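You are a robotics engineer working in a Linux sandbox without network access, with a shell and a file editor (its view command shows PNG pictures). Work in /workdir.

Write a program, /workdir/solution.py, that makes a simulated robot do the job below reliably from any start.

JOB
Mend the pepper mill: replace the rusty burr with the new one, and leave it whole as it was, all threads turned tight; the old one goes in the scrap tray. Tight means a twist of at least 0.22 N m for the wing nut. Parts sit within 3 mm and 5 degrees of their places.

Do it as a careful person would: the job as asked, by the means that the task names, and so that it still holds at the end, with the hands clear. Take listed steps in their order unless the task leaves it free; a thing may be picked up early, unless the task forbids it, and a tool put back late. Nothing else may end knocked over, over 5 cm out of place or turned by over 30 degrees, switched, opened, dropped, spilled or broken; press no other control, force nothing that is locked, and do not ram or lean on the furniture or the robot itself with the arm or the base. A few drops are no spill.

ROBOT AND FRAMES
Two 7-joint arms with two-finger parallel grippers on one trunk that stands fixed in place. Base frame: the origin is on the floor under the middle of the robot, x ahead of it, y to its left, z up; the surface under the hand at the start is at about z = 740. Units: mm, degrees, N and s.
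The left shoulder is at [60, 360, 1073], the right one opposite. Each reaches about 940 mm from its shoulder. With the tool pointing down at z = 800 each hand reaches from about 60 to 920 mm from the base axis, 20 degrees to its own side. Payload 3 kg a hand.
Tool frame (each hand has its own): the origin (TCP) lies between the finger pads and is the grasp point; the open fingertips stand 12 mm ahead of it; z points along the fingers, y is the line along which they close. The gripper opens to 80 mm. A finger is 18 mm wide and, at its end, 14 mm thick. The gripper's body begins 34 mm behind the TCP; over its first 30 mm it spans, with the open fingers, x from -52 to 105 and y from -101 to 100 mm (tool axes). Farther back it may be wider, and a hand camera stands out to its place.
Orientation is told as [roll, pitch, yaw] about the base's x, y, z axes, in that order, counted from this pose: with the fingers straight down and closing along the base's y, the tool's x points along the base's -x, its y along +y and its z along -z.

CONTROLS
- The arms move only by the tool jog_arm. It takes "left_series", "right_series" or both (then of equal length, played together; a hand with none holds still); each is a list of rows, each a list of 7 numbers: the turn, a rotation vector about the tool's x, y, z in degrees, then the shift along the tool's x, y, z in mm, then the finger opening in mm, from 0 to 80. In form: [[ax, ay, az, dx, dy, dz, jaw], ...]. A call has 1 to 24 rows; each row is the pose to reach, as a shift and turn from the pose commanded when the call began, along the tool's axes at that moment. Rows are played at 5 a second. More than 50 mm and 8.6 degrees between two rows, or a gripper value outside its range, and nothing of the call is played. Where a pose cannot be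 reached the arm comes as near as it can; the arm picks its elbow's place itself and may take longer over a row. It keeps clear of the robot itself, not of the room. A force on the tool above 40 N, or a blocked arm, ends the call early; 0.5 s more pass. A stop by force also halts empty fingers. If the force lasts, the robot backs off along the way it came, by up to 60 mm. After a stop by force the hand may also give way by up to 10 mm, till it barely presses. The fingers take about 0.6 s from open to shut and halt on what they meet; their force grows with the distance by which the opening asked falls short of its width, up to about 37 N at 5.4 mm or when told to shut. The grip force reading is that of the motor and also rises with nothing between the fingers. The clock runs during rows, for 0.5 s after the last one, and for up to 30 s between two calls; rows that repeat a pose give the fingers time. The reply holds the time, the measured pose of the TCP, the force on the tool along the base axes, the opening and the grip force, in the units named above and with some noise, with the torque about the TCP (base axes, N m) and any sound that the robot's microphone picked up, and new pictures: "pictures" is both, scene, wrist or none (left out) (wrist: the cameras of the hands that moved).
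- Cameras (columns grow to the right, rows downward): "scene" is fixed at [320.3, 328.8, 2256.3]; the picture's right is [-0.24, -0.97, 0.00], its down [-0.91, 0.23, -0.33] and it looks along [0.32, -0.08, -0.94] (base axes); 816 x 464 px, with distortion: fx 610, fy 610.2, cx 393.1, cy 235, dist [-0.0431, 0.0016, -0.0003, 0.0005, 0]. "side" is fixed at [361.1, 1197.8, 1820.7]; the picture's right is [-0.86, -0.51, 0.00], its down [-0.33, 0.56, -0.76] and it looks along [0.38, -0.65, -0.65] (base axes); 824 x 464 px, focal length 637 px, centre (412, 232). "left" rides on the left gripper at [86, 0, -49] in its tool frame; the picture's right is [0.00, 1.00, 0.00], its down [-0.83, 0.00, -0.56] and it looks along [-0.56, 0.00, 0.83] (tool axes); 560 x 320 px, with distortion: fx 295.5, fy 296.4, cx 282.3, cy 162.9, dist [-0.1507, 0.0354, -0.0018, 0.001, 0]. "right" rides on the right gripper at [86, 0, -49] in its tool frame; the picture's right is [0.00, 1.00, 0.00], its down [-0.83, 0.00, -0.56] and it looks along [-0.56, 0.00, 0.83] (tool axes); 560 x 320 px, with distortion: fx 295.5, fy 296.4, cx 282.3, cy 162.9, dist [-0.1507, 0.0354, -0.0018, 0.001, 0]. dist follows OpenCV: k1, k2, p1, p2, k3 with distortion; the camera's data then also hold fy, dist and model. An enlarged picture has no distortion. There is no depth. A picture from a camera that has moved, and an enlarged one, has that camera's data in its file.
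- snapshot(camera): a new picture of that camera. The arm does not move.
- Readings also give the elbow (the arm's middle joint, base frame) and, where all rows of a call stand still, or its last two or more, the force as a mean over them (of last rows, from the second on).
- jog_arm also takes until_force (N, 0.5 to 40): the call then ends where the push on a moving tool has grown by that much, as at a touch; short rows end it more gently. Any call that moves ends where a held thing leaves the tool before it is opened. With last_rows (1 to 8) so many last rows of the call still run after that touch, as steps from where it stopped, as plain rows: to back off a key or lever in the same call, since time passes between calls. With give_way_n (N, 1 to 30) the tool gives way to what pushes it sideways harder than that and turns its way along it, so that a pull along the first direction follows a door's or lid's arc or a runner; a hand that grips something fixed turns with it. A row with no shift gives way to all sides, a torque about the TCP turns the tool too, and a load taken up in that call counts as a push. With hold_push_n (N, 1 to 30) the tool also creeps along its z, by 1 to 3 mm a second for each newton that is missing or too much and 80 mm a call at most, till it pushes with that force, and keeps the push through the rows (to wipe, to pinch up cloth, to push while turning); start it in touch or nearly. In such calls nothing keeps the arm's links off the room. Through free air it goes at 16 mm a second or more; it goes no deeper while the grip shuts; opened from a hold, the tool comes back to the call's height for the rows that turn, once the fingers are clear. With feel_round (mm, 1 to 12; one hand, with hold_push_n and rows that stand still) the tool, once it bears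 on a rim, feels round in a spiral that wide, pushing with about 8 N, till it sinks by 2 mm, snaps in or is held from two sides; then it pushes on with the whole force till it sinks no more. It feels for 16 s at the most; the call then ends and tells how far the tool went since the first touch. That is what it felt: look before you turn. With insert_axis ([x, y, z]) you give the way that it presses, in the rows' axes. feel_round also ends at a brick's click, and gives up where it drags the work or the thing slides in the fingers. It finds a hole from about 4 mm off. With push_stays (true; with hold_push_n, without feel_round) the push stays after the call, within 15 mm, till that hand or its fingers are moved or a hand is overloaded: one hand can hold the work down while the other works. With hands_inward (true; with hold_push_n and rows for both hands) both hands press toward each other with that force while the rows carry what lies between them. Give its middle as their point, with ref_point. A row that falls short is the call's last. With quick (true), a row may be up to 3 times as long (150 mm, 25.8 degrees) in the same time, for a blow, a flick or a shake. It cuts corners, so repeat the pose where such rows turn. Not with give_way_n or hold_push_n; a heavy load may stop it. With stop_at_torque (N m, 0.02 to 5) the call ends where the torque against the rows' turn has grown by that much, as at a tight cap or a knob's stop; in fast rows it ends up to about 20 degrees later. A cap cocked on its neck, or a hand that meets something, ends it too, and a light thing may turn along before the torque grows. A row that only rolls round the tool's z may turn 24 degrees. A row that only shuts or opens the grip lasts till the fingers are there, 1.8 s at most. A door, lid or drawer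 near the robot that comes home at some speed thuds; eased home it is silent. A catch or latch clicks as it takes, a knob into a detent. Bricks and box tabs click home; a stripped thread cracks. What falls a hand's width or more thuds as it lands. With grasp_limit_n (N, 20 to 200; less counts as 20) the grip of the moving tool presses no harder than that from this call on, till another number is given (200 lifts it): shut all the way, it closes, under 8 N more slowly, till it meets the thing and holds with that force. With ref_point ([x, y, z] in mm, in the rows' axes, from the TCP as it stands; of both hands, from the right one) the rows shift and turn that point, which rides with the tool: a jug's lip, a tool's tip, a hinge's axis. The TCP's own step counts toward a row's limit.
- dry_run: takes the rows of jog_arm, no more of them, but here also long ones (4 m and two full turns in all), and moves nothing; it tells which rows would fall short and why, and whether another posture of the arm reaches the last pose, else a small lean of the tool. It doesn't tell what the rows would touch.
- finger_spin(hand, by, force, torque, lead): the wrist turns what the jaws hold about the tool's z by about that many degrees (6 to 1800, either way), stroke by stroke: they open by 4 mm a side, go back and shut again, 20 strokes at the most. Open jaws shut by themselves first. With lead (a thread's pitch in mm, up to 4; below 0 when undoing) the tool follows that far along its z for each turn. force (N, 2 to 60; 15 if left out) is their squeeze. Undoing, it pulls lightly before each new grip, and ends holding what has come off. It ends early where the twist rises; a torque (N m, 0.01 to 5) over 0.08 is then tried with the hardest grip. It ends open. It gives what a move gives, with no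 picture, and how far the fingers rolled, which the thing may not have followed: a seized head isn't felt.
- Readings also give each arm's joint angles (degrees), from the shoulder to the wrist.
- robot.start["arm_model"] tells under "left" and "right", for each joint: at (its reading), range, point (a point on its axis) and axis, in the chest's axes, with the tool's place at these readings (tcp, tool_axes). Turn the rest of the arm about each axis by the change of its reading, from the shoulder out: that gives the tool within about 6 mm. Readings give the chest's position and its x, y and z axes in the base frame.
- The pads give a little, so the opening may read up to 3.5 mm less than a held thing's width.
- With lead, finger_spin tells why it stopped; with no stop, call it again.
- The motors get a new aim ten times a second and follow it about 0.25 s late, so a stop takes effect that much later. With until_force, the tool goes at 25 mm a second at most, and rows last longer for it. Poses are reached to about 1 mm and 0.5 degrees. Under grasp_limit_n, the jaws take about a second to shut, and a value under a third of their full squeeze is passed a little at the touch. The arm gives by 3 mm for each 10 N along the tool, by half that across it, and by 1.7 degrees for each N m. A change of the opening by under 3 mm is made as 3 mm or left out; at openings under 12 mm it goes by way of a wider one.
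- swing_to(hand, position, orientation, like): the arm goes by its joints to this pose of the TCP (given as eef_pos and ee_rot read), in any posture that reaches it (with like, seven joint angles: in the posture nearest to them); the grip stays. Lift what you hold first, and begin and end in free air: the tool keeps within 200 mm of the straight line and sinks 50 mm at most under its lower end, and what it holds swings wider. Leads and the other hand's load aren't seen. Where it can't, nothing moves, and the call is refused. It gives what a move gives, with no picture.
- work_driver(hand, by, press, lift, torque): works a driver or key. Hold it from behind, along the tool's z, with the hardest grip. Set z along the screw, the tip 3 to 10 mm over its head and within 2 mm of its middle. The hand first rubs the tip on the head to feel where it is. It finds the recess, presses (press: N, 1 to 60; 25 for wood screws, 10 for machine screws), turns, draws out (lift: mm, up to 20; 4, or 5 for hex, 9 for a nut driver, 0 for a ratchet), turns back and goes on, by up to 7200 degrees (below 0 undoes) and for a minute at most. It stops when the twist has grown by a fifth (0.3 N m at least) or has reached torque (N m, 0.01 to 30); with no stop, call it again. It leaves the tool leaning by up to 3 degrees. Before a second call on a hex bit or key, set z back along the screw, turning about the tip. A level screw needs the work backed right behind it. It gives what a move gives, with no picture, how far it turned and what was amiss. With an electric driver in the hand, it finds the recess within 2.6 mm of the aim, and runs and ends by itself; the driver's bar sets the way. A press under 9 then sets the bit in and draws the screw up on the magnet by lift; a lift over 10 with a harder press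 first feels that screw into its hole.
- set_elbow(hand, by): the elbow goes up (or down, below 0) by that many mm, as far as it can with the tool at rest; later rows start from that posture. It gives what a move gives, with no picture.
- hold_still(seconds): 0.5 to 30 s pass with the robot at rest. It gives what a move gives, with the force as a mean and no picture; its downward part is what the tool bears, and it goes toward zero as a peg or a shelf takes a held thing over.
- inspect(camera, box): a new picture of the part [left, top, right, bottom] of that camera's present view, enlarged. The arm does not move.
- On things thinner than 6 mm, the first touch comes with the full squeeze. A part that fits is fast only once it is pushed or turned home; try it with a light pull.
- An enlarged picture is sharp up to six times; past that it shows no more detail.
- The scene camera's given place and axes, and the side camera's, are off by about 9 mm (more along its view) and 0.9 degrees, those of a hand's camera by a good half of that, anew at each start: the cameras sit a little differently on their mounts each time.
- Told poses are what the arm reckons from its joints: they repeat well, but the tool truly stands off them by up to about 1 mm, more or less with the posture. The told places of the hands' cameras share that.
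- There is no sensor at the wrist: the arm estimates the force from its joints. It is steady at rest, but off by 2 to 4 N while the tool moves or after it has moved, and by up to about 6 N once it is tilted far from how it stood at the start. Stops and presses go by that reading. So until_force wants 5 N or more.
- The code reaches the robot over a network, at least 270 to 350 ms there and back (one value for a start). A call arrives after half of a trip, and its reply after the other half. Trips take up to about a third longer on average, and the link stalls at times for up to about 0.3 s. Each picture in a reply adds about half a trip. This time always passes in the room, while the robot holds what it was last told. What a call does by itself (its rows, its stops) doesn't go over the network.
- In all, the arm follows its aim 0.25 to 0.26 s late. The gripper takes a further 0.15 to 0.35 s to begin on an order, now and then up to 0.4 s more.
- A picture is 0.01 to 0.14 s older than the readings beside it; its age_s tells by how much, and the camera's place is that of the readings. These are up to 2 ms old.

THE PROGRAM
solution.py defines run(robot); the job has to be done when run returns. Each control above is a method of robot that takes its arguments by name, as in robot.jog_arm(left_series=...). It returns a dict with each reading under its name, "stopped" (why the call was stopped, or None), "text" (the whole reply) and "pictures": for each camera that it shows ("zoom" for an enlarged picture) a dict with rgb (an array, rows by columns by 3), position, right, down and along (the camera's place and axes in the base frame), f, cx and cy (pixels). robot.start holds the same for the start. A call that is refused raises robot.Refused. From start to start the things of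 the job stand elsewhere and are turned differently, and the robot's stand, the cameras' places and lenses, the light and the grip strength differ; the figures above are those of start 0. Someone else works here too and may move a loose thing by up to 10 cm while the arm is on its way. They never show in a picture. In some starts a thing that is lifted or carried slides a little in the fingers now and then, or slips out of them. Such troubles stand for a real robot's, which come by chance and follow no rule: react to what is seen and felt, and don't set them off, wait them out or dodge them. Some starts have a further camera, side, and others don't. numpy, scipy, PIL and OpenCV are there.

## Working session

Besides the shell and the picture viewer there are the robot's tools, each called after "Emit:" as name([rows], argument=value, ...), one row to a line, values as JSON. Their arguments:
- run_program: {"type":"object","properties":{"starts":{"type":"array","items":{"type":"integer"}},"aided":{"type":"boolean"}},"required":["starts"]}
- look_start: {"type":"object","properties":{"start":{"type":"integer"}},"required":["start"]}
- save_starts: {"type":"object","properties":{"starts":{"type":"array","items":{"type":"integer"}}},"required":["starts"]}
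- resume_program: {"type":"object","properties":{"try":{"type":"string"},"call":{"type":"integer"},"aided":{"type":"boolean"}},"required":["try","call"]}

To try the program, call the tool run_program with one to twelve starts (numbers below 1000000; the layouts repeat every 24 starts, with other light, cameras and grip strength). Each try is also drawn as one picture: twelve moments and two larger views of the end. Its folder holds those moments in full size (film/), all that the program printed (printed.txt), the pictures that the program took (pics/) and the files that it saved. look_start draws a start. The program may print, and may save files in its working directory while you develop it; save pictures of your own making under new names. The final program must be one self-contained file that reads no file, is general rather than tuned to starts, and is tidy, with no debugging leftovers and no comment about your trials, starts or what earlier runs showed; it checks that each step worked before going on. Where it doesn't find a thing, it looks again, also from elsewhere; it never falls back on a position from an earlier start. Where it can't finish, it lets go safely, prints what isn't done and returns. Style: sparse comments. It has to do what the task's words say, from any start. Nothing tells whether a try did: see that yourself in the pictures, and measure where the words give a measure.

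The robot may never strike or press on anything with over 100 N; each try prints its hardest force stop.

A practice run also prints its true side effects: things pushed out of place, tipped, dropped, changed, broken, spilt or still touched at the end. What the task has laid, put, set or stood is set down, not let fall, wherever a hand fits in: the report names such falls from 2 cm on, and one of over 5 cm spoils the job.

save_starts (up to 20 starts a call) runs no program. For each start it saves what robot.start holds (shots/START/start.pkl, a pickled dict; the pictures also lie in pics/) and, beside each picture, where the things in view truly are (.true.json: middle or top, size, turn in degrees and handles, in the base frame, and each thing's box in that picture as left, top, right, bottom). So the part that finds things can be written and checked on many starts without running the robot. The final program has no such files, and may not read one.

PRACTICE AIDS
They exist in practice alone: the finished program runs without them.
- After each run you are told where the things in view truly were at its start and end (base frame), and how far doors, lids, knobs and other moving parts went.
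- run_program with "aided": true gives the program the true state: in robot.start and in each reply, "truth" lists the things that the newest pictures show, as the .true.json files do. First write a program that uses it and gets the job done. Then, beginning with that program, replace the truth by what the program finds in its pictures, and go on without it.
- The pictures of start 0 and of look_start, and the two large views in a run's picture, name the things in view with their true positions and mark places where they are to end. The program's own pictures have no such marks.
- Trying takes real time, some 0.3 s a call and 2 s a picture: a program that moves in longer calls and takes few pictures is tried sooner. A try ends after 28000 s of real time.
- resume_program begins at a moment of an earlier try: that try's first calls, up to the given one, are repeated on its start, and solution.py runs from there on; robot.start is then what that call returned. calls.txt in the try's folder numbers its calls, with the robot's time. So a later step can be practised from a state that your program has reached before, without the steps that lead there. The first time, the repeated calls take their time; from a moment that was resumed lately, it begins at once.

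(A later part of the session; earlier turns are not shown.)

```bash
cd /workdir && cat dev/src/30_arm.py
```

```text
# ---------------------------------------------------------------- arms

class Slipped(Trouble):
    """The held part is no longer in the fingers."""


class Blocked(Trouble):
    """The hand did not get to where it was sent."""


class Arm:
    def __init__(self, robot, side):
        self.robot, self.side, self.reply = robot, side, robot.start
        self.sign = 1 if side == "left" else -1
        model = robot.start["arm_model"][side]
        self.shoulder = np.add(robot.start["chest position"], model["point"][0])
        self.easy_joints = [float(angle) for angle in model["at"]]
        self.jaw, self.width = 80.0, None
        self.fix, self.tint = np.eye(4), None

    def read(self, name):
        return np.array(self.reply[f"{self.side}_{name}"], float)

    @property
    def pose(self):
        roll, pitch, yaw = self.read("ee_rot")
        return tool_at(self.read("eef_pos"), yaw, pitch, roll)

    @property
    def at(self):
        return self.read("eef_pos")

    @property
    def gap(self):
        return float(self.read("finger_gap"))

    def bearing(self, point):
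        return heading(np.asarray(point)[:2] - self.shoulder[:2])

    def angles(self, pose):
        """Roll, pitch and yaw, with the yaw unwound as the last joint's range requires."""
        roll, pitch, yaw = Rotation.from_matrix(pose[:3, :3] @ DOWN).as_euler("xyz", degrees=True)
        return np.array([roll, pitch, nearest(yaw, self.bearing(pose[:3, 3]) - 45 * self.sign)])

    def posture(self, pose):
        """The reach that is left over (mm) and the bend of the wrist (joint 6), the elbow being up."""
        axis = pose[:3, 2]
        flange = pose[:3, 3] - 207 * axis - self.shoulder
        across = flange - (flange @ axis) * axis
        wrist = flange - 88 * across / np.linalg.norm(across)
        span = np.linalg.norm(wrist)
        slope = np.arccos(min((393 ** 2 + span ** 2 - 327 ** 2) / (2 * 393 * span), 1)) - np.arcsin(wrist[2] / span)
        lean = np.arctan2(axis @ unit(heading(flange)), -axis[2])
        return 719 - span, 78 - np.degrees(slope + lean)

    def reaches(self, pose):
        spare, bend = self.posture(pose)
        turn = self.sign * (self.angles(pose)[2] - self.bearing(pose[:3, 3]))
        return spare > 3 and bend > -30 and -197 < turn < 112 and apart(pose[:3, 3], self.shoulder) > 280

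    def drawn_in(self, pose):
        """The pose, drawn toward the shoulder as far as the arm's reach demands."""
        while self.posture(pose)[0] < 5 and apart(pose[:3, 3], self.shoulder) > 400:
            pose = frame(-2 * unit(self.bearing(pose[:3, 3]))) @ pose
        return pose

    def play(self, rows, **options):
        rows = [[float(value) for value in row] for row in rows]
        self.reply = self.robot.jog_arm(**{f"{self.side}_series": rows}, **options)
        self.jaw = rows[-1][6]
        stopped = self.reply["stopped"]
        if self.width is not None and self.jaw == 0:
            if stopped and "left the tool" in stopped:
                self.reply = self.robot.hold_still(seconds=0.8)
            if self.gap < 0.5 * self.width:
                self.width = None
                raise Slipped("a part slipped from the fingers")
        return stopped

    def shift(self, by, turn=0.0, pace=30.0, spin=8.0, rest=0, **options):
        """Go on from the commanded pose by a shift in base axes and a roll, counted as seen from above."""
        step = np.concatenate([-turn * UP, self.pose[:3, :3].T @ np.asarray(by, float)])
        count = int(np.ceil(max(np.linalg.norm(by) / pace, abs(turn) / spin, 1)))
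        rows = [[*step * min(k + 1, count) / count, self.jaw] for k in range(min(count + rest, 24))]
        return self.play(rows, **options)

    def move(self, goal, jaw=None, pace=42.0, rest=0, **options):
        """Go straight to a pose. Returns why the move was stopped, if it was."""
        jaw = self.jaw if jaw is None else jaw
        for _ in range(8):
            start = self.pose
            first, way = self.angles(start), goal[:3, 3] - start[:3, 3]
            turn = self.angles(goal) - first
            span = max(np.linalg.norm(way) / pace, np.linalg.norm(turn) / 8.0)
            legs = int(span // 19) + 1
            count = int(np.ceil(span / legs + (span > 1)))
            speeds = np.minimum(1.0, 0.5 + np.minimum(np.arange(count), np.arange(count)[::-1])) if count > 2 else np.ones(max(count, 1))
            rows = []
            for share in np.cumsum(speeds) / speeds.sum() / legs:
                roll, pitch, yaw = first + share * turn
                step = inverse(start) @ tool_at(start[:3, 3] + share * way, yaw, pitch, roll)
                rows.append([*Rotation.from_matrix(step[:3, :3]).as_rotvec(degrees=True), *step[:3, 3], jaw])
            stopped = self.play(rows + rows[-1:] * rest * (legs == 1), **options)
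            if stopped or legs == 1:
                return stopped
        return None

    def miss(self, goal):
        error = inverse(goal) @ self.pose
        return np.linalg.norm(error[:3, 3]), np.degrees(Rotation.from_matrix(error[:3, :3]).magnitude())

    def go(self, goal, jaw=None, pace=42.0):
        """Move through free air and make sure of arriving."""
        for _ in range(2):
            stopped = self.move(goal, jaw, pace)
            far, turned_off = self.miss(goal)
            if far < 5 and turned_off < 3:
                return
            if stopped and "short" not in stopped:
                raise Blocked(f"the {self.side} hand was stopped on its way: {stopped}")
        if min(self.at[2], goal[2, 3]) > TABLE + 270:
            roll, pitch, yaw = self.angles(goal)
            with suppress(self.robot.Refused):
                self.reply = self.robot.swing_to(hand=self.side, position=goal[:3, 3].tolist(),
                                                 orientation=[roll, pitch, nearest(yaw, 0.0)], like=self.easy_joints)
                return
        raise Blocked(f"the {self.side} hand cannot get to {goal[:3, 3].round()}")

    def settle(self, goal):
        for _ in range(3):
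            far, turned_off = self.miss(goal)
            if far < 0.45 and turned_off < 0.25:
                break
            self.move(goal, rest=1)

    def lower(self, goal, force=6.0):
        """Go down toward a pose till something is felt. Returns the height left."""
        for _ in range(6):
            level = self.at[2]
            stopped = self.move(goal, pace=2.5 if level - goal[2, 3] < 45 else 4.5, until_force=force)
            if not stopped or level - self.at[2] < 1.5:
                break
        return self.at[2] - goal[2, 3]

    def travel(self, goal, jaw=None, height=990.0):
        """Go to a pose by way of a height that clears everything on the table."""
        if apart(self.at, goal[:3, 3]) > 25 or self.miss(goal)[1] > 20:
            if self.at[2] < height - 5:
                self.go(self.drawn_in(raised(self.pose, height - self.at[2])))
            if goal[2, 3] < height - 5:
                self.go(self.drawn_in(raised(goal, height - goal[2, 3])), jaw)
        self.go(goal, jaw)

    def set_jaw(self, opening):
        self.width = None
        self.play([[0, 0, 0, 0, 0, 0, opening]] * 2)

    def clasp(self, low, high):
        """Shut the fingers and tell whether they hold something of the expected width."""
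        self.set_jaw(0.0)
        if low < self.gap < high:
            self.width = self.gap
        return self.width is not None

    def look(self):
        self.play([[0, 0, 0, 0, 0, 0, self.jaw]], pictures="wrist")
        view = View(self.reply["pictures"][self.side], self.fix, self.tint)
        view.fingers = [(fingers(self.gap), self.pose)]
        return view

    def aimed_at(self, point, yaw, pitch, distance):
        """The tool pose from which the hand's camera has a point in the middle of its picture."""
        sight = np.array([86.0, 0.0, -49.0]) + distance * np.array([-0.56, 0.0, 0.83])
        return self.drawn_in(tool_at(point - tool_at((0, 0, 0), yaw, pitch)[:3, :3] @ sight, yaw, pitch))
```

```bash
cd /workdir && sed -n 1,420p dev/src/40_job.py
```

```text
# ---------------------------------------------------------------- the job

LEAD = 1.25 / 360
IN_HAND = (1, 0.3, 4, 1.5, 4, 2)
RINGS = [r * unit(a + 20 * r) for r, n in ((0, 1), (1.3, 6), (2.7, 10), (4.2, 14)) for a in np.arange(n) * 360 / n]
TWISTS = (0, 10, 20, 30, 40, 50, 5, 15, 25, 35, 45, 55)


def diameters(x, z, width):
    return [((x, 0, z), unit(angle), width) for angle in range(0, 180, 10)]


class Part:
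    """`grips` are the usual tool poses in the part's frame, the best first, and `turn` is the handiest yaw for them.
    `pinches` are further holds, as (middle, direction, width). `period` is the part's symmetry, `rise` frees it
    from the mill, and `stance` is the tilt at which it is kept on the table."""

    def __init__(self, name, solids, grips, pinches, opening, width, turn, period, rise, stance=0):
        self.name, self.solids, self.grips, self.pinches = name, solids, grips, pinches
        self.opening, self.width, self.turn, self.period, self.rise, self.stance = opening, width, turn, period, rise, stance
        self.centre = np.average([solid.points.mean(axis=0) for solid in solids], 0, [solid.volume for solid in solids])
        self.home = self.pose = self.hold = self.arm = None

    @property
    def now(self):
        return self.pose if self.arm is None else self.arm.pose @ self.hold

    @property
    def mounted(self):
        return apart(self.now[:3, 3], self.home[:3, 3]) < 12 and tilt_of(self.now) < 25


def make_parts():
    x, y, z = np.eye(3)
    crank = Part("crank", CRANK, [tool_at((0, 0, 13.5), yaw) for yaw in (180, 0)],
                 diameters(0, 8, 23.5) + diameters(74, 22, 25) + [((38, 0, 2.5), y, 13.6), ((38, 0, 2.5), z, 5)],
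                 opening=45, width=23.7, turn=-170, period=360, rise=30)
    nuts = [Part("wing nut", NUT, [tool_at((0, 0, 13.3), 0)],
                 [((0, 0, 14.5), x, 36.5), ((0, 0, 6), y, 16.5), *[((0, -2 * s, 9), (0, 0.5 * s, 0.866), 19) for s in (-1, 1)]],
                 opening=44, width=16.0, turn=10, period=180, rise=20) for _ in range(2)]
    bridge = Part("bridge", BRIDGE, [tool_at((0, 0, 25), 0)],
                  diameters(0, 18, 23.7) + [((along, 0, 5), *way) for along in (-45, -25, 25, 45) for way in ((y, 23.6), (z, 10))],
                  opening=45, width=23.7, turn=-80, period=180, rise=66)
    hopper = Part("hopper", HOPPER, [tool_at((-2, -44, 68.5), 0, -45)], diameters(0, 12, 56),
                  opening=18, width=4.1, turn=-72, period=15, rise=132)
    shank = [pinch for height in (55, 75, 100) for pinch in diameters(0, height, 11.8)]
    rusty = Part("rusty burr", burr_solids("rust"), [tool_at((0, 0, 63), 0, -60) @ frame(-3 * UP)], shank,
                 opening=36, width=11.6, turn=-10, period=5, rise=30, stance=97)
    burr = Part("new burr", burr_solids("steel"),
                [tool_at((0, 0, 104), 0, -25), tool_at((0, 0, 97), 0, -45), tool_at((0, 0, 73), 0, -50) @ frame(-5.5 * UP)],
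                shank, opening=40, width=11.8, turn=10, period=5, rise=30, stance=97)
    return crank, *nuts, bridge, hopper, rusty, burr


class Job:
    def __init__(self, robot):
        self.robot = robot
        self.left, self.right = Arm(robot, "left"), Arm(robot, "right")
        self.parts = make_parts()
        self.crank, *self.nuts, self.bridge, self.hopper, self.rusty, self.burr = self.parts
        self.mill = self.tray = self.block = None
        self.table, self.strokes = TABLE, 0
        self.chance = np.random.default_rng(0)

    def things(self, *without):
        things = [(solids, pose) for solids, pose in ((BASE, self.mill), (TRAY_WALLS, self.tray), (BLOCK, self.block))
                  if solids not in without]
        things += [(part.solids, part.now) for part in self.parts if part not in without]
        return [(solids, pose) for solids, pose in things if pose is not None]

    def owner(self, part):
        return self.right if part is self.rusty else self.left

    def withdraw(self, arm):
        rest = tool_at(arm.shoulder + (320, 140 * arm.sign, 25), 0)
        if arm.miss(rest)[0] > 20:
            arm.travel(rest, height=1050)

    def make_room(self, arm):
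        self.withdraw(self.right if arm is self.left else self.left)

    def view_of(self, arm, point, turn, pitch, distance):
        """A picture of a point, the hand turned from the arm's bearing."""
        self.make_room(arm)
        arm.travel(arm.aimed_at(point, arm.bearing(point) + turn * arm.sign, pitch, distance))
        return arm.look()

    # ------------------------------------------------------------ finding

    def overviews(self):
        """Pictures of the whole table, first from the fixed cameras and then from the hands."""
        for camera in ("scene", "side"):
            if camera in self.robot.start["pictures"]:
                self.withdraw(self.right)
                self.withdraw(self.left)
                yield View(self.robot.snapshot(camera=camera)["pictures"][camera], np.eye(4))
        for arm, bearing in product((self.left, self.right), (-30, -5, 20)):
            yield self.view_of(arm, (arm.shoulder + 720 * unit(bearing * arm.sign)) * (1, 1, 0) + TABLE * UP, 0, 10, 450)

    def survey(self):
        seen = []
        for view in self.overviews():
            seen.append(view)
            found = sightings(view, TOP)
            if found and found[0][0] > 0.4 and self.measure_mill(found[0][1]):
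                break
        else:
            raise Trouble("the mill is not to be seen")
        self.adjust_right_camera()
        self.tray = self.seek(self.right, TRAY, seen, self.tray_in, "scrap tray")
        self.block = self.seek(self.left, BLOCK, seen, self.block_in, "new burr")
        self.burr.pose = raised(self.block, 5)

    def measure_mill(self, rough):
        """Fit the mill and the hand camera's mounting to views from all round."""
        arm = self.left
        view = self.view_of(arm, apply(rough, 145 * UP), 18, 0, 280)
        found = sightings(view, TOP)
        if not found or found[0][0] < 0.35:
            return False
        arm.tint = view.tint
        pose, _ = fit(TOP, found[0][1], [view], (10, 10, 0, 0, 0, 8), reach=14)
        views = [view] + [self.view_of(arm, apply(pose, 145 * UP), *stand) for stand in
                          ((18, -35, 250), (108, 0, 185), (18, 0, 185), (-72, 0, 185), (-152, 25, 200), (-72, -30, 240))]
        pose, share = fit(TOP, pose, views, (10, 10, 10, 0, 0, 5), reach=10, camera_slack=(5, 5, 5, 0.6, 0.6, 0.6))
        note("mill", pose, share)  #DEV
        if share < 0.45:
            return False
        arm.fix, self.table = inverse(view.told) @ view.pose, pose[2, 3]
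        self.mill = frame(pose[:3, 3], nearest(yaw_of(pose), arm.bearing(pose[:3, 3]) - 90, 180))
        places = ((0, 171), (-60, 142), (60, 142), (0, 132), (0, 68), (0, 53), (0, 53))
        for part, (x, z) in zip(self.parts, places):
            part.home = self.mill @ frame((x, 0, z))
            part.pose = None if part is self.burr else part.home
        for part in (self.crank, *self.nuts):
            pose, share = self.pointing(part, views[2:6])
            part.home = part.pose = frame(part.home[:3, 3], yaw_of(pose))
            note("first " + part.name, pose, share)  #DEV
        return True

    def pointing(self, part, views):
        """Fit the crank or a wing nut at its place, whichever way it points."""
        marks = CRANK[2:3] if part is self.crank else NUT
        masks = [colour_mask(view, marks) for view in views]
        turns = [part.home @ frame(yaw=yaw) for yaw in range(0, part.period, 5)]
        best = max(turns, key=lambda turn: sum(overlap(view, marks, turn, *mask) for view, mask in zip(views, masks)))
        return fit(part.solids, best, views, (0.5, 0.5, 3, 1, 3, 5), reach=4, others=self.things(part))

    def adjust_right_camera(self):
        arm = self.right
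        views = [self.view_of(arm, apply(self.mill, 130 * UP), *stand) for stand in ((70, -10, 300), (0, -25, 240), (-70, -10, 300))]
        _, share = fit(TOP, self.mill, views, (0,) * 6, reach=10, camera_slack=(5, 5, 5, 0.6, 0.6, 0.6))
        note("right camera", inverse(views[0].told) @ views[0].pose, share)  #DEV
        if share > 0.35:
            arm.fix, arm.tint = inverse(views[0].told) @ views[0].pose, views[0].tint

    def seek(self, arm, solids, seen, confirm, name):
        """Take a closer look at whatever may be a thing, till it is confirmed."""
        for view in chain(seen, self.overviews()):
            tried = []
            for score, pose in sightings(view, solids, self.things()):
                place = pose[:3, 3]
                if score > 0.3 and 400 < apart(place, arm.shoulder) < 930 and all(apart(place, old) > 40 for old in tried):
                    tried.append(place)
                    with suppress(Blocked):
                        pose = confirm(self.view_of(arm, place, 0, 0, 340))
                        if pose is not None:
                            return pose
        raise Trouble(f"the {name} is not to be seen")

    def tray_in(self, view):
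        known = self.things(TRAY_WALLS)
        for score, pose in sightings(view, TRAY, known)[:2]:
            pose, share = fit(TRAY, pose, [view], (8, 8, 0, 0, 0, 8), reach=12, others=known)
            note("tray", pose, share, score)  #DEV
            if score > 0.5 and share > 0.35:
                return pose
        return None

    def block_in(self, view):
        """The block in which the new burr stands."""
        known = self.things(self.burr, BLOCK)
        for score, pose in sightings(view, BLOCK, known)[:3]:
            pose, share = fit(STOCK, pose, [view], (8, 8, 0, 0, 0, 10), reach=10, others=known)
            ring = view.project(apply(pose, [13 * unit(a) + 21 * UP for a in range(0, 360, 30)]))
            wood = likeness(view.sample(ring[None]), view.table)["wood"].mean()
            note("block", pose, share, score, wood)  #DEV
            if score > 0.3 and share > 0.45 and wood < 0.4:
                return pose
        return None

    def in_block(self, part):
        return part is self.burr and apart(part.pose[:3, 3], self.block[:3, 3]) < 5 and tilt_of(part.pose) < 10

    def sighted(self, part, view):
        """Bring a resting part's pose up to date from a picture, if it is about where it was."""
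        if self.in_block(part):
            pose, share = fit(STOCK, self.block, [view], (3, 3, 0, 0, 0, 4), reach=5, others=self.things(part, BLOCK))
            note("sighted block", pose, share)  #DEV
            if share > 0.45:
                self.block, part.pose = pose, pose @ inverse(self.block) @ part.pose
            return share > 0.45
        slack = (3, 3, 0, 0, 0, 4 * (part.period >= 180)) if tilt_of(part.pose) < 1 else (1.5, 1.5, 0.5, 2, 2, 3)
        pose, share = fit(part.solids, part.pose, [view], slack, 4, frame(apply(part.pose, part.centre)), self.things(part))
        note("sighted " + part.name, pose, share, part.pose)  #DEV
        if share > 0.35:
            part.pose = pose
        return share > 0.35

    def search(self, part):
        """Find a part that is not where it was, however it lies."""
        last = apply(part.pose, part.centre) * (1, 1, 0) + self.table * UP
        arm, known, tried = self.arm_for(last), self.things(part), []
        stocked = self.in_block(part)
        around = (self.view_of(arm, last, *stand) for stand in ((0, 15, 430), (-80, 5, 430), (70, 5, 430), (-170, 20, 430)))
        for view in chain(around, self.overviews()):
            block = self.block_in(view) if stocked else None
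            if block is not None:
                self.block, part.pose = block, raised(block, 5)
                return
            spots = sorted(patches(view, part.solids, known), key=lambda entry: apart(entry[1], last) / 250 - entry[0])
            for spot in [spot for _, spot in spots if all(apart(spot, old) > 35 for old in tried)][:2]:
                tried.append(spot)
                with suppress(Blocked):
                    if len(tried) < 12 and self.examine(part, spot):
                        return
        raise Trouble(f"the {part.name} is not to be found")

    def arm_for(self, spot):
        return self.left if spot[1] > -50 else self.right

    def examine(self, part, spot):
        views = [self.view_of(self.arm_for(spot), spot, *stand) for stand in ((70, 0, 340), (0, 15, 340), (-80, 0, 340))]
        pose, cover, share = locate(part.solids, views, self.things(part), spot)
        note("examine " + part.name, pose, cover, share, spot, tilt_of(pose), lowest(part.solids, pose))  #DEV
        if cover < 0.4 or share < 0.35:
            return False
        if lowest(part.solids, pose) < self.table + 3:
            pose = frame(pose[:3, 3], yaw_of(pose)) if tilt_of(pose) < 10 else pose
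            pose = raised(pose, self.table - lowest(part.solids, pose))
        part.pose = pose
        return True

    # ------------------------------------------------------------ gripping

    def room(self, arm, part, tool, opening):
        """The hand's least distance from other things on its way down to a grip; negative where it cannot get there."""
        if not (arm.reaches(tool) and arm.reaches(raised(tool, 25))) or tool[2, 3] - sag(tool, opening) < self.table - 1:
            return -np.inf
        way = (tool, raised(tool, 25), *[raised(tool, by) @ frame(-35 * UP) for by in (25, 70)])
        return clearance(np.concatenate([apply(pose, hand_points(opening)) for pose in way]), self.things(part))

    def best_grip(self, arm, part, pose, grips):
        """Of the part's like poses and the grips, the handiest pair that leaves the hand room, with that room."""
        def awkward(option):
            tool = option[0] @ option[1]
            return abs(nearest(arm.angles(tool)[2] - arm.bearing(tool[:3, 3]) - part.turn * arm.sign, 0)) + 600 * abs(tool[2, 1])

        enough, best = 12 if part.stance else 1, (pose, grips[0], -np.inf)
        for grip in grips:
            for like, _ in sorted([(pose @ frame(yaw=turn), grip) for turn in range(0, 360, part.period)], key=awkward):
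                if abs((like @ grip)[2, 1]) < 0.4:
                    room = self.room(arm, part, like @ grip, part.opening)
                    if room >= enough:
                        return like, grip, room
                    if room > best[2] + 0.5:
                        best = like, grip, room
        return best

    def grasp(self, arm, part, grip, width, opening):
        """Shut the fingers on a part after a last look at it, and tell whether they hold it."""
        self.make_room(arm)
        before = part.pose
        arm.travel(arm.drawn_in(raised(before @ grip, 25) @ frame(-35 * UP)), opening)
        if not self.sighted(part, arm.look()):
            self.search(part)
            return False
        tool = part.pose @ grip
        if np.linalg.norm((tool - before @ grip)[:3, 3]) > 4 or abs(yaw_of(part.pose @ inverse(before))) > 5:
            return False
        tool = raised(tool, max(self.table + sag(tool, opening) - tool[2, 3], 0))
        arm.go(raised(tool, 25))
        if arm.lower(tool, force=9) < 2.5:
            arm.settle(tool)
            if arm.clasp(width - 2.5, width + 2.5):
                part.arm, part.hold = arm, inverse(tool) @ part.pose
                note("clasp " + part.name, arm.gap, arm.pose, tool)  #DEV
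                return True
        note("missed " + part.name, arm.gap, arm.pose, tool)  #DEV
        arm.set_jaw(opening)
        arm.go(raised(tool, 25), pace=10)
        self.search(part)
        return False

    def take(self, part):
        """Get a part into its usual grip."""
        arm = self.owner(part)
        for attempt in range(10):
            pose, grip, room = self.best_grip(arm, part, part.pose, part.grips)
            note("grip " + part.name, pose, room)  #DEV
            if room < 0 or attempt in (4, 7):
                self.rearrange(part)
                continue
            part.pose = pose
            if part in self.nuts and part.mounted:
                grip = raised(grip, 2.7)
            if self.grasp(arm, part, grip, part.width, part.opening):
                return
        raise Trouble(f"the {part.name} cannot be gripped")

    def pinch_plans(self, part):
        """Ways to pinch a part and lay it down nearer to its stance, as (cost, grip, width, the tool's last pitch)."""
        pitches = np.arange(-60, 61, 4)
        ups = np.array([tool_at((0, 0, 0), 0, pitch)[2, :3] for pitch in pitches])
        sags = np.array([sag(tool_at((0, 0, 0), 0, pitch), 40) for pitch in pitches])
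        corners, plans = corners_of(part.solids), []
        for (middle, direction, width), side in product(part.pinches, (-1, 1)):
            spot, across = apply(part.pose, middle), side * part.pose[:3, :3] @ direction
            if abs(across[2]) > 0.35:
                continue
            for pitch in pitches:
                attitude = frame(spot, heading(across) - 90, roll=np.degrees(np.arcsin(across[2]))) @ tool_at((0, 0, 0), 0, pitch)
                floor = self.table + 0.3 + sag(attitude, width + 14)
                for along, up in product((-8, -4, 0, 4, 8), (0, 6)):
                    tool = frame(along * unit(heading(across) - 90) + max(up, floor - spot[2]) * UP) @ attitude
                    x, _, z = apply(inverse(tool), spot)
                    if min(9 - abs(x), 12 - z) < 2 or z < -6:
                        continue
                    hold = inverse(tool) @ part.pose
                    heights = -(apply(hold, corners) @ ups.T).min(axis=0)
                    tilts = np.degrees(np.arccos(np.clip(ups @ hold[:3, 2], -1, 1)))
                    weight = apply(hold, part.centre)
                    costs = (np.maximum(abs(tilts - part.stance), 8) + heights + ups @ weight + 0.1 * abs(pitches)
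                             + 10 * np.maximum(sags - heights, 0))
                    cost = (costs.min() + 0.1 * abs(pitch) + 60 * abs(across[2]) - 1.5 * min(9 - abs(x), 12 - z, 6)
                            + 0.15 * np.linalg.norm(weight))
                    plans.append((cost, inverse(hold), width, pitches[costs.argmin()]))
        return plans

    def rearrange(self, part):
        """Take a part by any pinch that is free, and lay it in the open as near to its stance as the hand can turn it."""
        owner, itself = self.owner(part), [(part.solids, part.pose)]
        options = [(cost + 25 * (arm is not owner) + 4 * self.chance.random(), arm, *plan)
                   for cost, *plan in self.pinch_plans(part) for arm in (self.left, self.right)]
        for cost, arm, grip, width, pitch in sorted(options, key=lambda option: option[0]):
            tool, opening = part.pose @ grip, width + 14
            way = [apply(raised(tool, by), hand_points(opening)) for by in (0, 8, 16)] + [apply(tool, finger_points(width + 3))]
            if arm.reaches(tool) and clearance(np.concatenate(way), itself) > 1 and self.room(arm, part, tool, opening) > 1.5:
                break
        else:
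            raise Trouble(f"the {part.name} lies where no hand can take it")
        note("rearrange " + part.name, part.pose, cost, arm.side, tool, width, pitch)  #DEV
        place = self.free_place(arm, part, (-170, 100 * (arm.sign + owner.sign) - 30), -85, grip, pitch)
        if self.grasp(arm, part, grip, width, opening):
            arm.shift(25 * UP, pace=8)
            self.set_down(part, place)
            self.search(part)

    # ------------------------------------------------------------ carrying

    def check_hold(self, part):
        """See how the part sits in the fingers."""
        arm = part.arm
        view = arm.look()
        solids, slack = (part.solids[1:2], (0.2, 0.2, 4, 0, 0, 0)) if part is self.burr else (part.solids, IN_HAND)
        pivot = frame(arm.at, yaw_of(arm.pose))
        pose, share = fit(solids, part.now, [view], slack, reach=7, pivot=pivot)
        note("hold " + part.name, inverse(arm.pose) @ pose, share, inverse(pivot) @ pose, inverse(pivot) @ part.now)  #DEV
        if share > 0.35:
            part.hold = inverse(arm.pose) @ pose

    def lift(self, part):
        mounted = part.mounted
        if mounted and part in self.nuts:
            self.unscrew(part)
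        part.arm.shift((part.rise if mounted else 25) * UP, pace=8)

    def carry(self, part, pose, above):
        """Bring the held part over a pose."""
        goal = pose @ inverse(part.hold)
        hang = max(goal[2, 3] - lowest(part.solids, pose), part.arm.at[2] - lowest(part.solids, part.now))
        part.arm.travel(raised(goal, above), height=self.table + (180 if part.stance else 205) + hang)

    def release(self, part):
        arm, part.pose, part.arm = part.arm, part.now, None
        arm.set_jaw(min(max(part.opening, arm.gap + 14), 80))
        arm.shift(25 * UP, pace=8)
        arm.go(arm.drawn_in(arm.pose @ frame(-35 * UP)))

    def free_place(self, arm, part, beside, turn, grip, pitch):
        """A pose on bare table near a spot beside the mill, with room for the hand at a turn from its bearing."""
        wish, known, corners = self.mill[:3, 3] + (*beside, 0), self.things(part), corners_of(part.solids)
        spots = [spot for spot in wish + lattice((-240, 240), (-240, 240), (0, 0), 20)
                 if all(480 < apart(spot, hand.shoulder) < 690 for hand in (arm, self.owner(part)))]
        for stand in ((0, 15, 430), (-60, 15, 480), (60, 15, 480)):
            view = self.view_of(arm, wish, *stand)
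            bare = likeness(cv2.medianBlur(view.rgb, 5), view.table)["table"] > 0.4
            for spot in sorted(spots, key=lambda spot: apart(spot, wish)):
                pose = tool_at((0, 0, 0), arm.bearing(spot) + turn * arm.sign, pitch) @ inverse(grip)
                low, high = apply(pose, corners).min(axis=0), apply(pose, corners).max(axis=0)
                offset = spot - np.append((low + high)[:2] / 2, low[2])
                pose, ground = frame(offset) @ pose, offset + lattice(*zip(low[:2] - 25, high[:2] + 25), (low[2], low[2]), 6)
                pixels = view.project(ground)
                if (view.shows(pixels).all() and bare[tuple(pixels.astype(int).T[::-1])].mean() > 0.97
                        and clearance(ground + 5 * UP, known) > 10 and arm.reaches(pose @ grip)
                        and clearance(apply(pose @ grip, hand_points(part.opening)), known) > 15):
                    note("place for " + part.name, pose)  #DEV
                    return pose
        raise Trouble(f"there is no room for the {part.name}")

    def usual_place(self, part, beside):
        grip = part.grips[0] if part.arm is None else inverse(part.hold)
        pitch = self.left.angles(grip)[1]
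        return self.free_place(self.owner(part), part, beside, part.turn, grip, pitch)

    def set_down(self, part, pose):
        arm = part.arm
        self.carry(part, pose, 40)
```

```bash
cd /workdir && sed -n 421,900p dev/src/40_job.py
```

```text
        if tilt_of(pose) < 1:
            self.check_hold(part)
        goal = pose @ inverse(part.hold)
        arm.go(raised(goal, 20))
        height = arm.lower(raised(goal, -8)) - 8
        note("set down " + part.name, height)  #DEV
        if height > 12:
            raise Blocked(f"something lies where the {part.name} was to go")
        self.release(part)
        part.pose = frame((*part.pose[:2, 3], pose[2, 3]), yaw_of(part.pose)) if tilt_of(pose) < 1 else pose

    def handle(self, part, deliver):
        """Take a part and deliver it, beginning anew wherever it slips away or does not get there."""
        for _ in range(7):
            try:
                if part.arm is None:
                    self.take(part)
                if deliver(part):
                    return
            except Slipped:
                arm, part.pose, part.arm = part.arm, part.now, None
                note("SLIPPED " + part.name, part.pose)  #DEV
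                arm.set_jaw(part.opening)
                self.search(part)
            except Blocked as trouble:
                note("BLOCKED " + part.name, trouble)  #DEV
                for arm in (self.left, self.right):
                    if arm.at[2] < self.table + 220:
                        arm.shift(30 * UP, pace=8)
        raise Trouble(f"the {part.name} does not get to its place")

    def take_off(self, part, beside):
        places = [self.usual_place(part, beside)]

        def park(part):
            self.lift(part)
            self.set_down(part, places.pop() if places else self.usual_place(part, beside))
            return True

        self.handle(part, park)

    def insert(self, part, home):
        """Lower the held part into place, trying round about wherever it bears too early."""
        arm, slack = part.arm, 10.5 if part in self.nuts else 3.5
        tries = [(offset, 0) for offset in RINGS]
        if part is self.crank:
            sense = 1 if arm.angles(arm.pose)[2] < arm.bearing(arm.at) - 45 else -1
            tries = [(offset, sense * twist) for offset, twist in zip(RINGS[:1] * 5 + RINGS[:7] * 2 + RINGS, cycle(TWISTS))]
        centre, level, count = home, np.inf, 0
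        while count < len(tries):
            offset, twist = tries[count]
            aim = frame(offset) @ centre
            goal = aim @ frame(yaw=twist) @ inverse(part.hold)
            if level < np.inf:
                arm.shift(4 * UP)
            arm.settle(raised(goal, min(level + 4.5, part.rise)))
            height = arm.lower(raised(goal, -4)) - 4
            if slack < height < level - 4:
                self.check_hold(part)
                height = part.now[2, 3] - home[2, 3]
            note("insert " + part.name, height, offset, twist)  #DEV
            if height < slack:
                if twist:
                    arm.shift(0.5 * UP, -twist, spin=6)
                return True
            if height < level - 1.2:
                centre, level, count = aim, height, 0
            count += 1
        return False

    def mount(self, part):
        arm = part.arm
        self.lift(part)
        if part in self.nuts:
            home = frame(part.home[:3, 3], arm.bearing(part.home[:3, 3]) + 100)
        else:
            home, _, room = self.best_grip(arm, part, part.home, [inverse(part.hold)])
            note("mount " + part.name, home, room)  #DEV
        self.carry(part, home, part.rise + 3)
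        self.check_hold(part)
        if not self.insert(part, home):
            arm.shift(part.rise * UP, pace=8)
            self.set_down(part, self.usual_place(part, (-150, 220)))
            return False
        if part in self.nuts:
            self.screw(part)
        self.release(part)
        return self.seated(part, home)

    def seated(self, part, home):
        """See whether a part that has just been let go sits in its place."""
        view = self.left.look()
        if part in self.nuts:
            pose, share = self.pointing(part, [view])
            home = frame(part.home[:3, 3], yaw_of(pose))
        else:
            pose, share = fit(part.solids, home, [view], (0.5, 0.5, 4, 2, 2, 3), reach=5, others=self.things(part))
        note("seated " + part.name, pose, share, inverse(home) @ pose)  #DEV
        part.pose = home
        return True

    # ------------------------------------------------------------ threads

    def wind_back(self, nut, turn, rise=0.0):
        """Let go of the nut and turn the hand half round."""
        self.left.width = None
        self.left.play([[0, 0, 0, 0, 0, -rise, 0], [0, 0, 0, 0, 0, -rise, nut.opening]]
                       + [[0, 0, -turn * k / 8, 0, 0, -rise, nut.opening] for k in range(1, 9)])

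    def stroke(self, turn, after=(), **options):
        """Grip the nut and turn it along its thread."""
        arm = self.left
        rows = [[0, 0, -turn * k / 8, 0, 0, -LEAD * turn * k / 8, 0] for k in range(9)]
        stopped = arm.play(rows + [np.add(rows[-1], (0, 0, 0, 0, 0, -rise, 0)) for rise in after], **options)
        if not 11 < arm.gap < 24:
            raise Slipped("the wing nut is not in the fingers")
        return stopped

    def unscrew(self, nut):
        arm = self.left
        turn = np.clip(arm.bearing(arm.at) + 100 - arm.angles(arm.pose)[2], 0, 188)
        for stroke in range(24):
            level = arm.at[2] + LEAD * turn
            self.stroke(turn, after=(4.5, 4.5))
            note("undo", stroke, arm.at[2] - level, arm.at, arm.gap)  #DEV
            if arm.at[2] - level > 2.8:
                arm.width, self.strokes = arm.gap, max(self.strokes, stroke)
                return
            turn = 180
            sink = 0.6 * (stroke < 4)
            self.wind_back(nut, -turn, -4.5 - sink)
            nut.hold = frame(-sink * UP) @ nut.hold
        raise Trouble("the wing nut does not come off")

    def screw(self, nut):
        """Run a nut that lies on its stud down the thread, and tighten it."""
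        arm = self.left
        arm.set_jaw(nut.opening)
        arm.settle(tool_at(nut.home[:3, 3] + 23 * UP, arm.angles(arm.pose)[2]))
        arm.set_jaw(0)
        arm.shift(-UP)
        for stroke in range(self.strokes - 2):
            stopped = self.stroke(-180, stop_at_torque=0.7)
            note("do", stroke, arm.at, arm.angles(arm.pose), arm.gap, arm.read("wrist_torque"), stopped)  #DEV
            if stopped:
                break
            self.wind_back(nut, 180)
        self.tighten(nut)

    def tighten(self, nut):
        arm = self.left
        end = arm.bearing(arm.at) - 80
        for _ in range(30):
            if arm.angles(arm.pose)[2] < end + 10:
                self.wind_back(nut, 180)
            if not arm.clasp(11, 24):
                raise Slipped("the wing nut is not in the fingers")
            stopped = None
            while not stopped and arm.angles(arm.pose)[2] > end + 5:
                turn = max(end - arm.angles(arm.pose)[2], -92)
                stopped = arm.shift(LEAD * turn * UP, turn, spin=4, stop_at_torque=0.55)
            note("do slowly", arm.at, arm.angles(arm.pose), arm.gap, arm.read("wrist_torque"), stopped)  #DEV
            if stopped and self.resists(nut):
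                return
        raise Trouble("the wing nut does not get tight")

    def resists(self, nut):
        """Twist the nut on by small steps, let go and tell whether it was tight."""
        arm = self.left
        for _ in range(8):
            arm.shift((0, 0, 0), -3, rest=2)
            twist = arm.read("wrist_torque")[2]
            note("twist", twist, arm.gap, arm.angles(arm.pose))  #DEV
            if twist > 0.95:
                break
        arm.set_jaw(nut.opening)
        note("tight", twist, arm.read("wrist_torque")[2])  #DEV
        return twist - arm.read("wrist_torque")[2] > 0.65

    def retighten(self):
        """One nut rocks the bridge a little under the other, so both are tried once more."""
        arm = self.left
        for nut in self.nuts[::-1]:
            place = nut.home[:3, 3]
            tool = tool_at(place + 16 * UP, nearest(yaw_of(nut.pose), arm.bearing(place) + 20, 180))
            arm.travel(raised(tool, 30), nut.opening, height=place[2] + 68)
            arm.lower(tool, force=9)
            arm.settle(tool)
            self.tighten(nut)
            arm.shift(30 * UP, pace=10)

    # ------------------------------------------------------------ steps

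    def in_tray(self, part):
        points = apply(inverse(self.tray) @ part.pose, corners_of(part.solids))
        return np.all(np.abs(points).max(axis=0) < (92, 62, 48))

    def lay_in_tray(self, part):
        arm = self.right
        self.lift(part)
        arm.go(raised(arm.pose, 1000 - arm.at[2]))
        arm.go(tool_at((self.tray[0, 3] - 50, self.tray[1, 3], 1000), 0, -20))
        for _ in range(4):
            along = nearest(yaw_of(self.tray), 170, 180)
            goal = tool_at(self.tray[:3, 3] - 3 * unit(along) + 23 * UP, along, 33)
            arm.travel(frame(60 * unit(along)) @ raised(goal, 170), height=930)
            tray, share = fit(TRAY, self.tray, [arm.look()], (6, 6, 0, 0, 0, 5), reach=10, others=self.things(TRAY_WALLS))
            note("tray again", tray, share)  #DEV
            if share > 0.4:
                break
            arm.go(arm.drawn_in(frame(110 * unit(along - 90)) @ raised(arm.pose, 90)))
            tray = self.tray_in(arm.look())
            self.tray = self.tray if tray is None else tray
        else:
            raise Trouble("the scrap tray is not to be found")
        goal, self.tray = tray @ inverse(self.tray) @ goal, tray
        arm.go(raised(goal, 60))
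        arm.go(raised(goal, 30))
        height = arm.lower(raised(goal, -12))
        note("tray touch", height - 12)  #DEV
        self.release(part)
        if not self.sighted(part, arm.look()):
            self.search(part)
        return self.in_tray(part)

    def steps(self):
        near, far = self.nuts
        return [("find the mill, the tray and the new burr", self.survey),
                ("take off the crank", lambda: self.take_off(self.crank, (-90, 430))),
                ("take off the first wing nut", lambda: self.take_off(near, (-190, 340))),
                ("take off the second wing nut", lambda: self.take_off(far, (-180, 250))),
                ("take off the bridge", lambda: self.take_off(self.bridge, (-70, 240))),
                ("take off the hopper", lambda: self.take_off(self.hopper, (-160, 120))),
                ("lay the rusty burr in the tray", lambda: self.handle(self.rusty, self.lay_in_tray)),
                ("put in the new burr", lambda: self.handle(self.burr, self.mount)),
                ("put on the hopper", lambda: self.handle(self.hopper, self.mount)),
                ("put on the bridge", lambda: self.handle(self.bridge, self.mount)),
                ("screw on the first wing nut", lambda: self.handle(far, self.mount)),
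                ("screw on the second wing nut", lambda: self.handle(near, self.mount)),
                ("tighten both wing nuts fully", self.retighten),
                ("put on the crank", lambda: self.handle(self.crank, self.mount))]

    def finish(self):
        """Put down whatever is still held and take the hands away."""
        for part in self.parts:
            if part.arm is not None:
                with suppress(Trouble, self.robot.Refused):
                    if not part.mounted:
                        self.set_down(part, self.usual_place(part, (-170, 170 * part.arm.sign)))
            if part.arm is not None:
                with suppress(Trouble, self.robot.Refused):
                    part.arm.lower(raised(part.arm.pose, self.table - part.arm.at[2]))
                    self.release(part)
        for arm in (self.left, self.right):
            with suppress(Trouble, self.robot.Refused):
                self.withdraw(arm)


def run(robot):
    robot = Logged(robot)  #DEV
    job = Job(robot)
    robot.job = job  #DEV
    steps = job.steps()
    steps = steps[resume(job):]  #DEV
    try:
        while steps:
            checkpoint(job, len(job.steps()) - len(steps), steps[0][0])  #DEV
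            steps[0][1]()
            steps.pop(0)
        print("The mill is mended.")
    except (Trouble, robot.Refused) as trouble:
        print(f"Stopped: {trouble}. Not done: {'; '.join(name for name, _ in steps)}.")
        note("GAVE UP", trouble)  #DEV
    job.finish()
    robot.snapshot(camera="scene")  #DEV
```

```bash
cd /workdir && cat dev/devlog.py dev/build.py dev/ed.py dev/over.py dev/mont.py; ls dev; ls runs; cat dev/expA.py | head -60
```

```text
# ---------------------------------------------------------------- DEV ONLY
import pickle, json, os
np.set_printoptions(precision=1, suppress=True, linewidth=220)
LOG = {"n": 0, "t": 0.0, "file": None, "truth": {}}


def _fmt(x):
    if isinstance(x, np.ndarray) and x.shape == (4, 4):
        flipped = x[2, 2] < 0
        r = Rotation.from_matrix(x[:3, :3] @ (DOWN if flipped else np.eye(3))).as_euler("xyz", degrees=True)
        return "%s[%.1f %.1f %.1f | %.1f %.1f %.1f]" % ("T" if flipped else "", *x[:3, 3], *r)
    if isinstance(x, (float, np.floating)):
        return "%.2f" % x
    return str(x)


def note(tag, *values):
    if LOG["file"] is None:
        LOG["file"] = open("log.txt", "w")
    LOG["file"].write("%4d %6.1f %s %s\n" % (LOG["n"], LOG["t"], tag, " ".join(_fmt(v) for v in values)))
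    LOG["file"].flush()
    with open("notes.pkl", "ab") as f:
        pickle.dump((LOG["n"], tag, values), f)


class Logged:
    def __init__(self, robot):
        self._r = robot
        self.start, self.Refused = robot.start, robot.Refused

    def __getattr__(self, name):
        def call(**kw):
            out = getattr(self._r, name)(**kw)
            LOG["n"] += 1
            LOG["t"] = out.get("time_s", LOG["t"])
            with open("trace.txt", "a") as f:
                side = "right" if "right_series" in kw or kw.get("camera") == "right" or kw.get("hand") == "right" else "left"
                f.write("%d %.1f %s %s %s %s F%s T%s gap %s %s\n" % (LOG["n"], LOG["t"], name, side[0], out.get(side + "_eef_pos"), out.get(side + "_ee_rot"),
                        out.get(side + "_contact_force"), out.get(side + "_wrist_torque"), out.get(side + "_finger_gap"), (out.get("stopped") or "")[:110]))
            s = out.get("stopped")
            if s and "as was asked" not in s and "amount asked" not in s:
                note("STOP", s)
            tail = out.get("text", "").split("chest axes")[-1][50:].strip()
            if any(w in tail for w in ("sound", "thud", "crack", "click")):
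                note("SOUND", tail[:200])
            if out.get("pictures"):
                open("picorder.txt", "a").write("%d\n" % LOG["n"] * len(out["pictures"]))
                for t in out.get("truth", []):
                    key = t["name"]
                    if "top" in t or key == "leaflet":
                        continue
                    line = (tuple(t.get("centre", t.get("top"))), t.get("yaw"), t.get("tilt"), tuple(t.get("foot_top_z", ())))
                    if line not in LOG["truth"].setdefault(key, []):
                        LOG["truth"][key] = LOG["truth"][key][-(2 if key in ("wing nut", "spindle block") else 0) or len(LOG["truth"][key]):] + [line]
                        note("      truth", key, *line)
            return out
        return call


def checkpoint(job, index, name):
    note("=====", index, name)
    state = {k: v for k, v in vars(job).items() if k in ("mill", "tray", "block", "strokes", "table")}
    parts = [{k: v for k, v in vars(p).items() if k in ("home", "pose", "hold")} for p in job.parts]
    arms = [{k: v for k, v in vars(a).items() if k in ("fix", "tint", "jaw", "width", "easy_joints", "shoulder")} for a in (job.left, job.right)]
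    pickle.dump((index, LOG["n"], state, parts, arms), open("state%02d.pkl" % index, "wb"))


def resume(job):
    if RESUME is None:
        return 0
    index, LOG["n"], state, parts, arms = pickle.loads(bytes.fromhex(RESUME))
    vars(job).update(state)
    for p, d in zip(job.parts, parts):
        vars(p).update(d)
    for a, d in zip((job.left, job.right), arms):
        vars(a).update(d)
    return index
"""build.py [final | RUN STEP] [+file.py ...]  (+file: appended dev code)"""
import sys,glob,pickle,re
extra=[a[1:] for a in sys.argv[1:] if a[0]=='+']; args=[a for a in sys.argv[1:] if a[0]!='+']
src=''.join(open(f).read() for f in sorted(glob.glob('/workdir/dev/src/*.py')))
if args==['final']:
    src=''.join(l for l in src.splitlines(True) if '#DEV' not in l)
else:
    state=None
    if len(args)==2:
        raw=open(glob.glob('/workdir/runs/%s*/state%02d.pkl'%(args[0],int(args[1])))[0],'rb').read()
        print('resume at call',pickle.loads(raw)[1]); state=raw.hex()
    src+=open('/workdir/dev/devlog.py').read()+'\nRESUME=%r\n'%state
    for f in extra: src+='\n'+open('/workdir/dev/'+f).read()
compile(src,'solution.py','exec')
open('/workdir/solution.py','w').write(src); print(len(src.splitlines()),'lines')
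class F:
    def __init__(s,name):
        import glob
        s.p=glob.glob('/workdir/dev/src/%s*.py'%name)[0] if name[0].isdigit() else '/workdir/dev/'+name
        s.s=open(s.p).read()
    def rep(s,a,b):
        assert s.s.count(a)==1,(s.s.count(a),a)
        s.s=s.s.replace(a,b); s.save()
    def between(s,a,b,new):
        i=s.s.index(a); j=s.s.index(b,i+1) if b else len(s.s); s.s=s.s[:i]+new+s.s[j:]; s.save()
    def save(s): open(s.p,'w').write(s.s)
"""over.py RUN [pattern|numbers...] -> /tmp/m1.png with model outlines"""
import sys,glob,pickle,re; sys.path.insert(0,'/workdir/dev')
from viz import *; S=lib()
def notes(run):
    out=[]
    with open(run+'/notes.pkl','rb') as f:
        while True:
            try: out.append(pickle.load(f))
            except EOFError: return out
def trace(run):
    T={}
    for l in open(run+'/trace.txt'):
        m=re.match(r'(\d+) \S+ \S+ (\w) (\[.*?\]) (\[.*?\]) .* gap (\S+)',l)
        if m: T[int(m[1])]=(eval(m[3]),eval(m[4]),float(m[5]))
    return T
SOL={'crank':S.CRANK,'nut':S.NUT,'bridge':S.BRIDGE,'hopper':S.HOPPER,'rusty':S.burr_solids('rust'),'new burr':S.burr_solids('steel'),'block':S.STOCK,'tray':S.TRAY}
def pics(run):
    ns=[int(x) for x in open(run+'/picorder.txt').read().split()]
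    fs=sorted(glob.glob(run+'/pics/*.png'),key=lambda f:int(f.split('/')[-1].split('_')[0]))
    return dict(zip(ns,fs[-len(ns):]))
def getview(run,n):
    st=pickle.load(open(sorted(glob.glob(run+'/state*.pkl'))[-1],'rb'))
    f=pics(run)[n]
    side=f.split('_')[-1][:-4]
    if side not in('left','right'): return S.View(load(f),np.eye(4)),None
    a=st[4][side=='right']; v=S.View(load(f),a['fix'],a['tint'])
    p,r,g=trace(run)[n]; tool=S.tool_at(p,r[2],r[1],r[0]); v.fingers=[(S.fingers(g),tool)]
    return v,tool
if __name__=='__main__':
    run=glob.glob('/workdir/runs/'+sys.argv[1]+'*')[0]; ims=[]; N=notes(run)
    want=[int(a) for a in sys.argv[2:] if a.isdigit()] or sorted({n for n,t,v in N if re.search(sys.argv[2],t) and n in pics(run)})
    for n in want:
        v,tool=getview(run,n); items=[]
        for k,t,vals in N:
            sol=[SOL[x] for x in SOL if x in t]
            if k==n and sol and 'truth' not in t and not t.startswith(('home','place')) and vals and getattr(vals[0],'shape',0)==(4,4):
                items.append((sol[0],tool@vals[0] if t.startswith('hold') else vals[0]))
        im=draw(S,v,items,1 if len(want)>4 else 1.5); cv2.putText(im,str(n),(3,14),0,0.5,(255,255,0),1); ims.append(im)
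    sheet(ims,'/tmp/m1.png',3 if len(want)>4 else 2)
import sys,glob,os
from PIL import Image,ImageDraw
# usage: mont.py out cols scale files...
out,cols,sc=sys.argv[1],int(sys.argv[2]),float(sys.argv[3])
fs=sys.argv[4:]
ims=[Image.open(f).convert('RGB') for f in fs]
w,h=int(560*sc),int(320*sc)
W=Image.new('RGB',(w*cols,h*((len(ims)+cols-1)//cols)))
for i,(f,im) in enumerate(zip(fs,ims)):
    k=min(w/im.width,h/im.height); im=im.resize((int(im.width*k),int(im.height*k)),Image.LANCZOS)
    d=ImageDraw.Draw(im); d.rectangle([0,0,110,12],fill='black'); d.text((2,0),os.path.basename(f)[:-4],fill='yellow')
    W.paste(im,((i%cols)*w,(i//cols)*h))
W.save(out)
build.py
cal0.py
cal1.py
cal2.py
cal3.py
cal4.py
colstat.py
devlog.py
dims.py
ed.py
exp022.py
expA.py
expB.py
fix0.npy
lib.py
mont.py
over.py
src
src_v1
t_dry.py
t_find.py
t_sight.py
viz.py
x1.py
003_start0
005_start0
006_start0
007_start0
008_start0
009_start0
010_start0
011_start0
012_start0
013_start0
014_start0
015_start0
016_start0
017_start0
018_start0
019_start0
020_start0
021_start0
022_start0
022_start11
022_start21
022_start3
022_start31
022_start42
023_start0
024_start0
025_start0
026_start0
027_start0
028_start1
028_start2
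028_start3
028_start4
028_start5
028_start6
029_start1
029_start4
029_start9
030_start1
030_start2
030_start4
030_start7
031_start4
def run(robot):
    robot = Logged(robot)
    job = Job(robot)
    job.survey()
    checkpoint(job, 1, "x")
    arm = job.left
    if abs(job.block[0, 3] - 662) < 1.5:
        for yaw, pitch in ((0, -25), (0, -32), (0, -40), (0, -50), (0, -65), (-170, 48), (-170, 55), (-170, 62), (-170, 70), (-170, 80)):
            arm.travel(tool_at((680, 450, 740 + 25 + max(0, -pitch - 25) * 1.7 + max(0, pitch - 48)), yaw, pitch), 40, height=880)
            arm.lower(tool_at((680, 450, 738), yaw, pitch), force=6)
            note("touch", pitch, arm.pose, arm.read("contact_force"), arm.read("joint angles"))
            arm.shift(40 * UP)
        for yaw, pitch in ((-90, 50), (-90, -35), (90, 50), (90, -35), (-45, 50), (45, 50), (-135, 50), (-135, -35), (-190, -35)):
            arm.go(tool_at((680, 450, 900), 0))
            goal = tool_at((680, 450, 800), yaw, pitch)
            rows = []
            for share in np.linspace(0.2, 1, 5):
                step = inverse(arm.pose) @ tool_at((680, 450, 900 - 100 * share), yaw * share, pitch * share)
                rows.append([*Rotation.from_matrix(step[:3, :3]).as_rotvec(degrees=True), *step[:3, 3], 40])
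            text = robot.dry_run(left_series=[[float(x) for x in r] for r in rows])["text"]
            stopped = arm.move(goal)
            note("dry", yaw, pitch, text[:200], arm.miss(goal), arm.read("joint angles"), arm.read("elbow"))
        arm.go(tool_at((680, 450, 900), 0))
    job.take(arm, job.burr)
    arm.shift(30 * UP, pace=8)
    arm.travel(tool_at((700, 450, 900), 0, 5))
    arm.set_jaw(40)
    job.burr.arm = None
    robot.hold_still(seconds=3)
    job.withdraw(arm)
    r = robot.snapshot(camera="scene")
    spot = np.array([t["centre"] for t in r["truth"] if t["name"] == "burr"][0], float)
    if "side" in robot.start["pictures"]:
        robot.snapshot(camera="side")
    for turn, pitch in ((0, 5), (-80, 0), (70, 0)):
        view = job.view_of(arm, spot, turn, pitch, 340)
        c = view.project(spot)
        box = np.clip([*(c - 85), *(c + 85)], 0, [560, 320, 560, 320])
        r = robot.inspect(camera="left", box=[int(x) for x in box])
```

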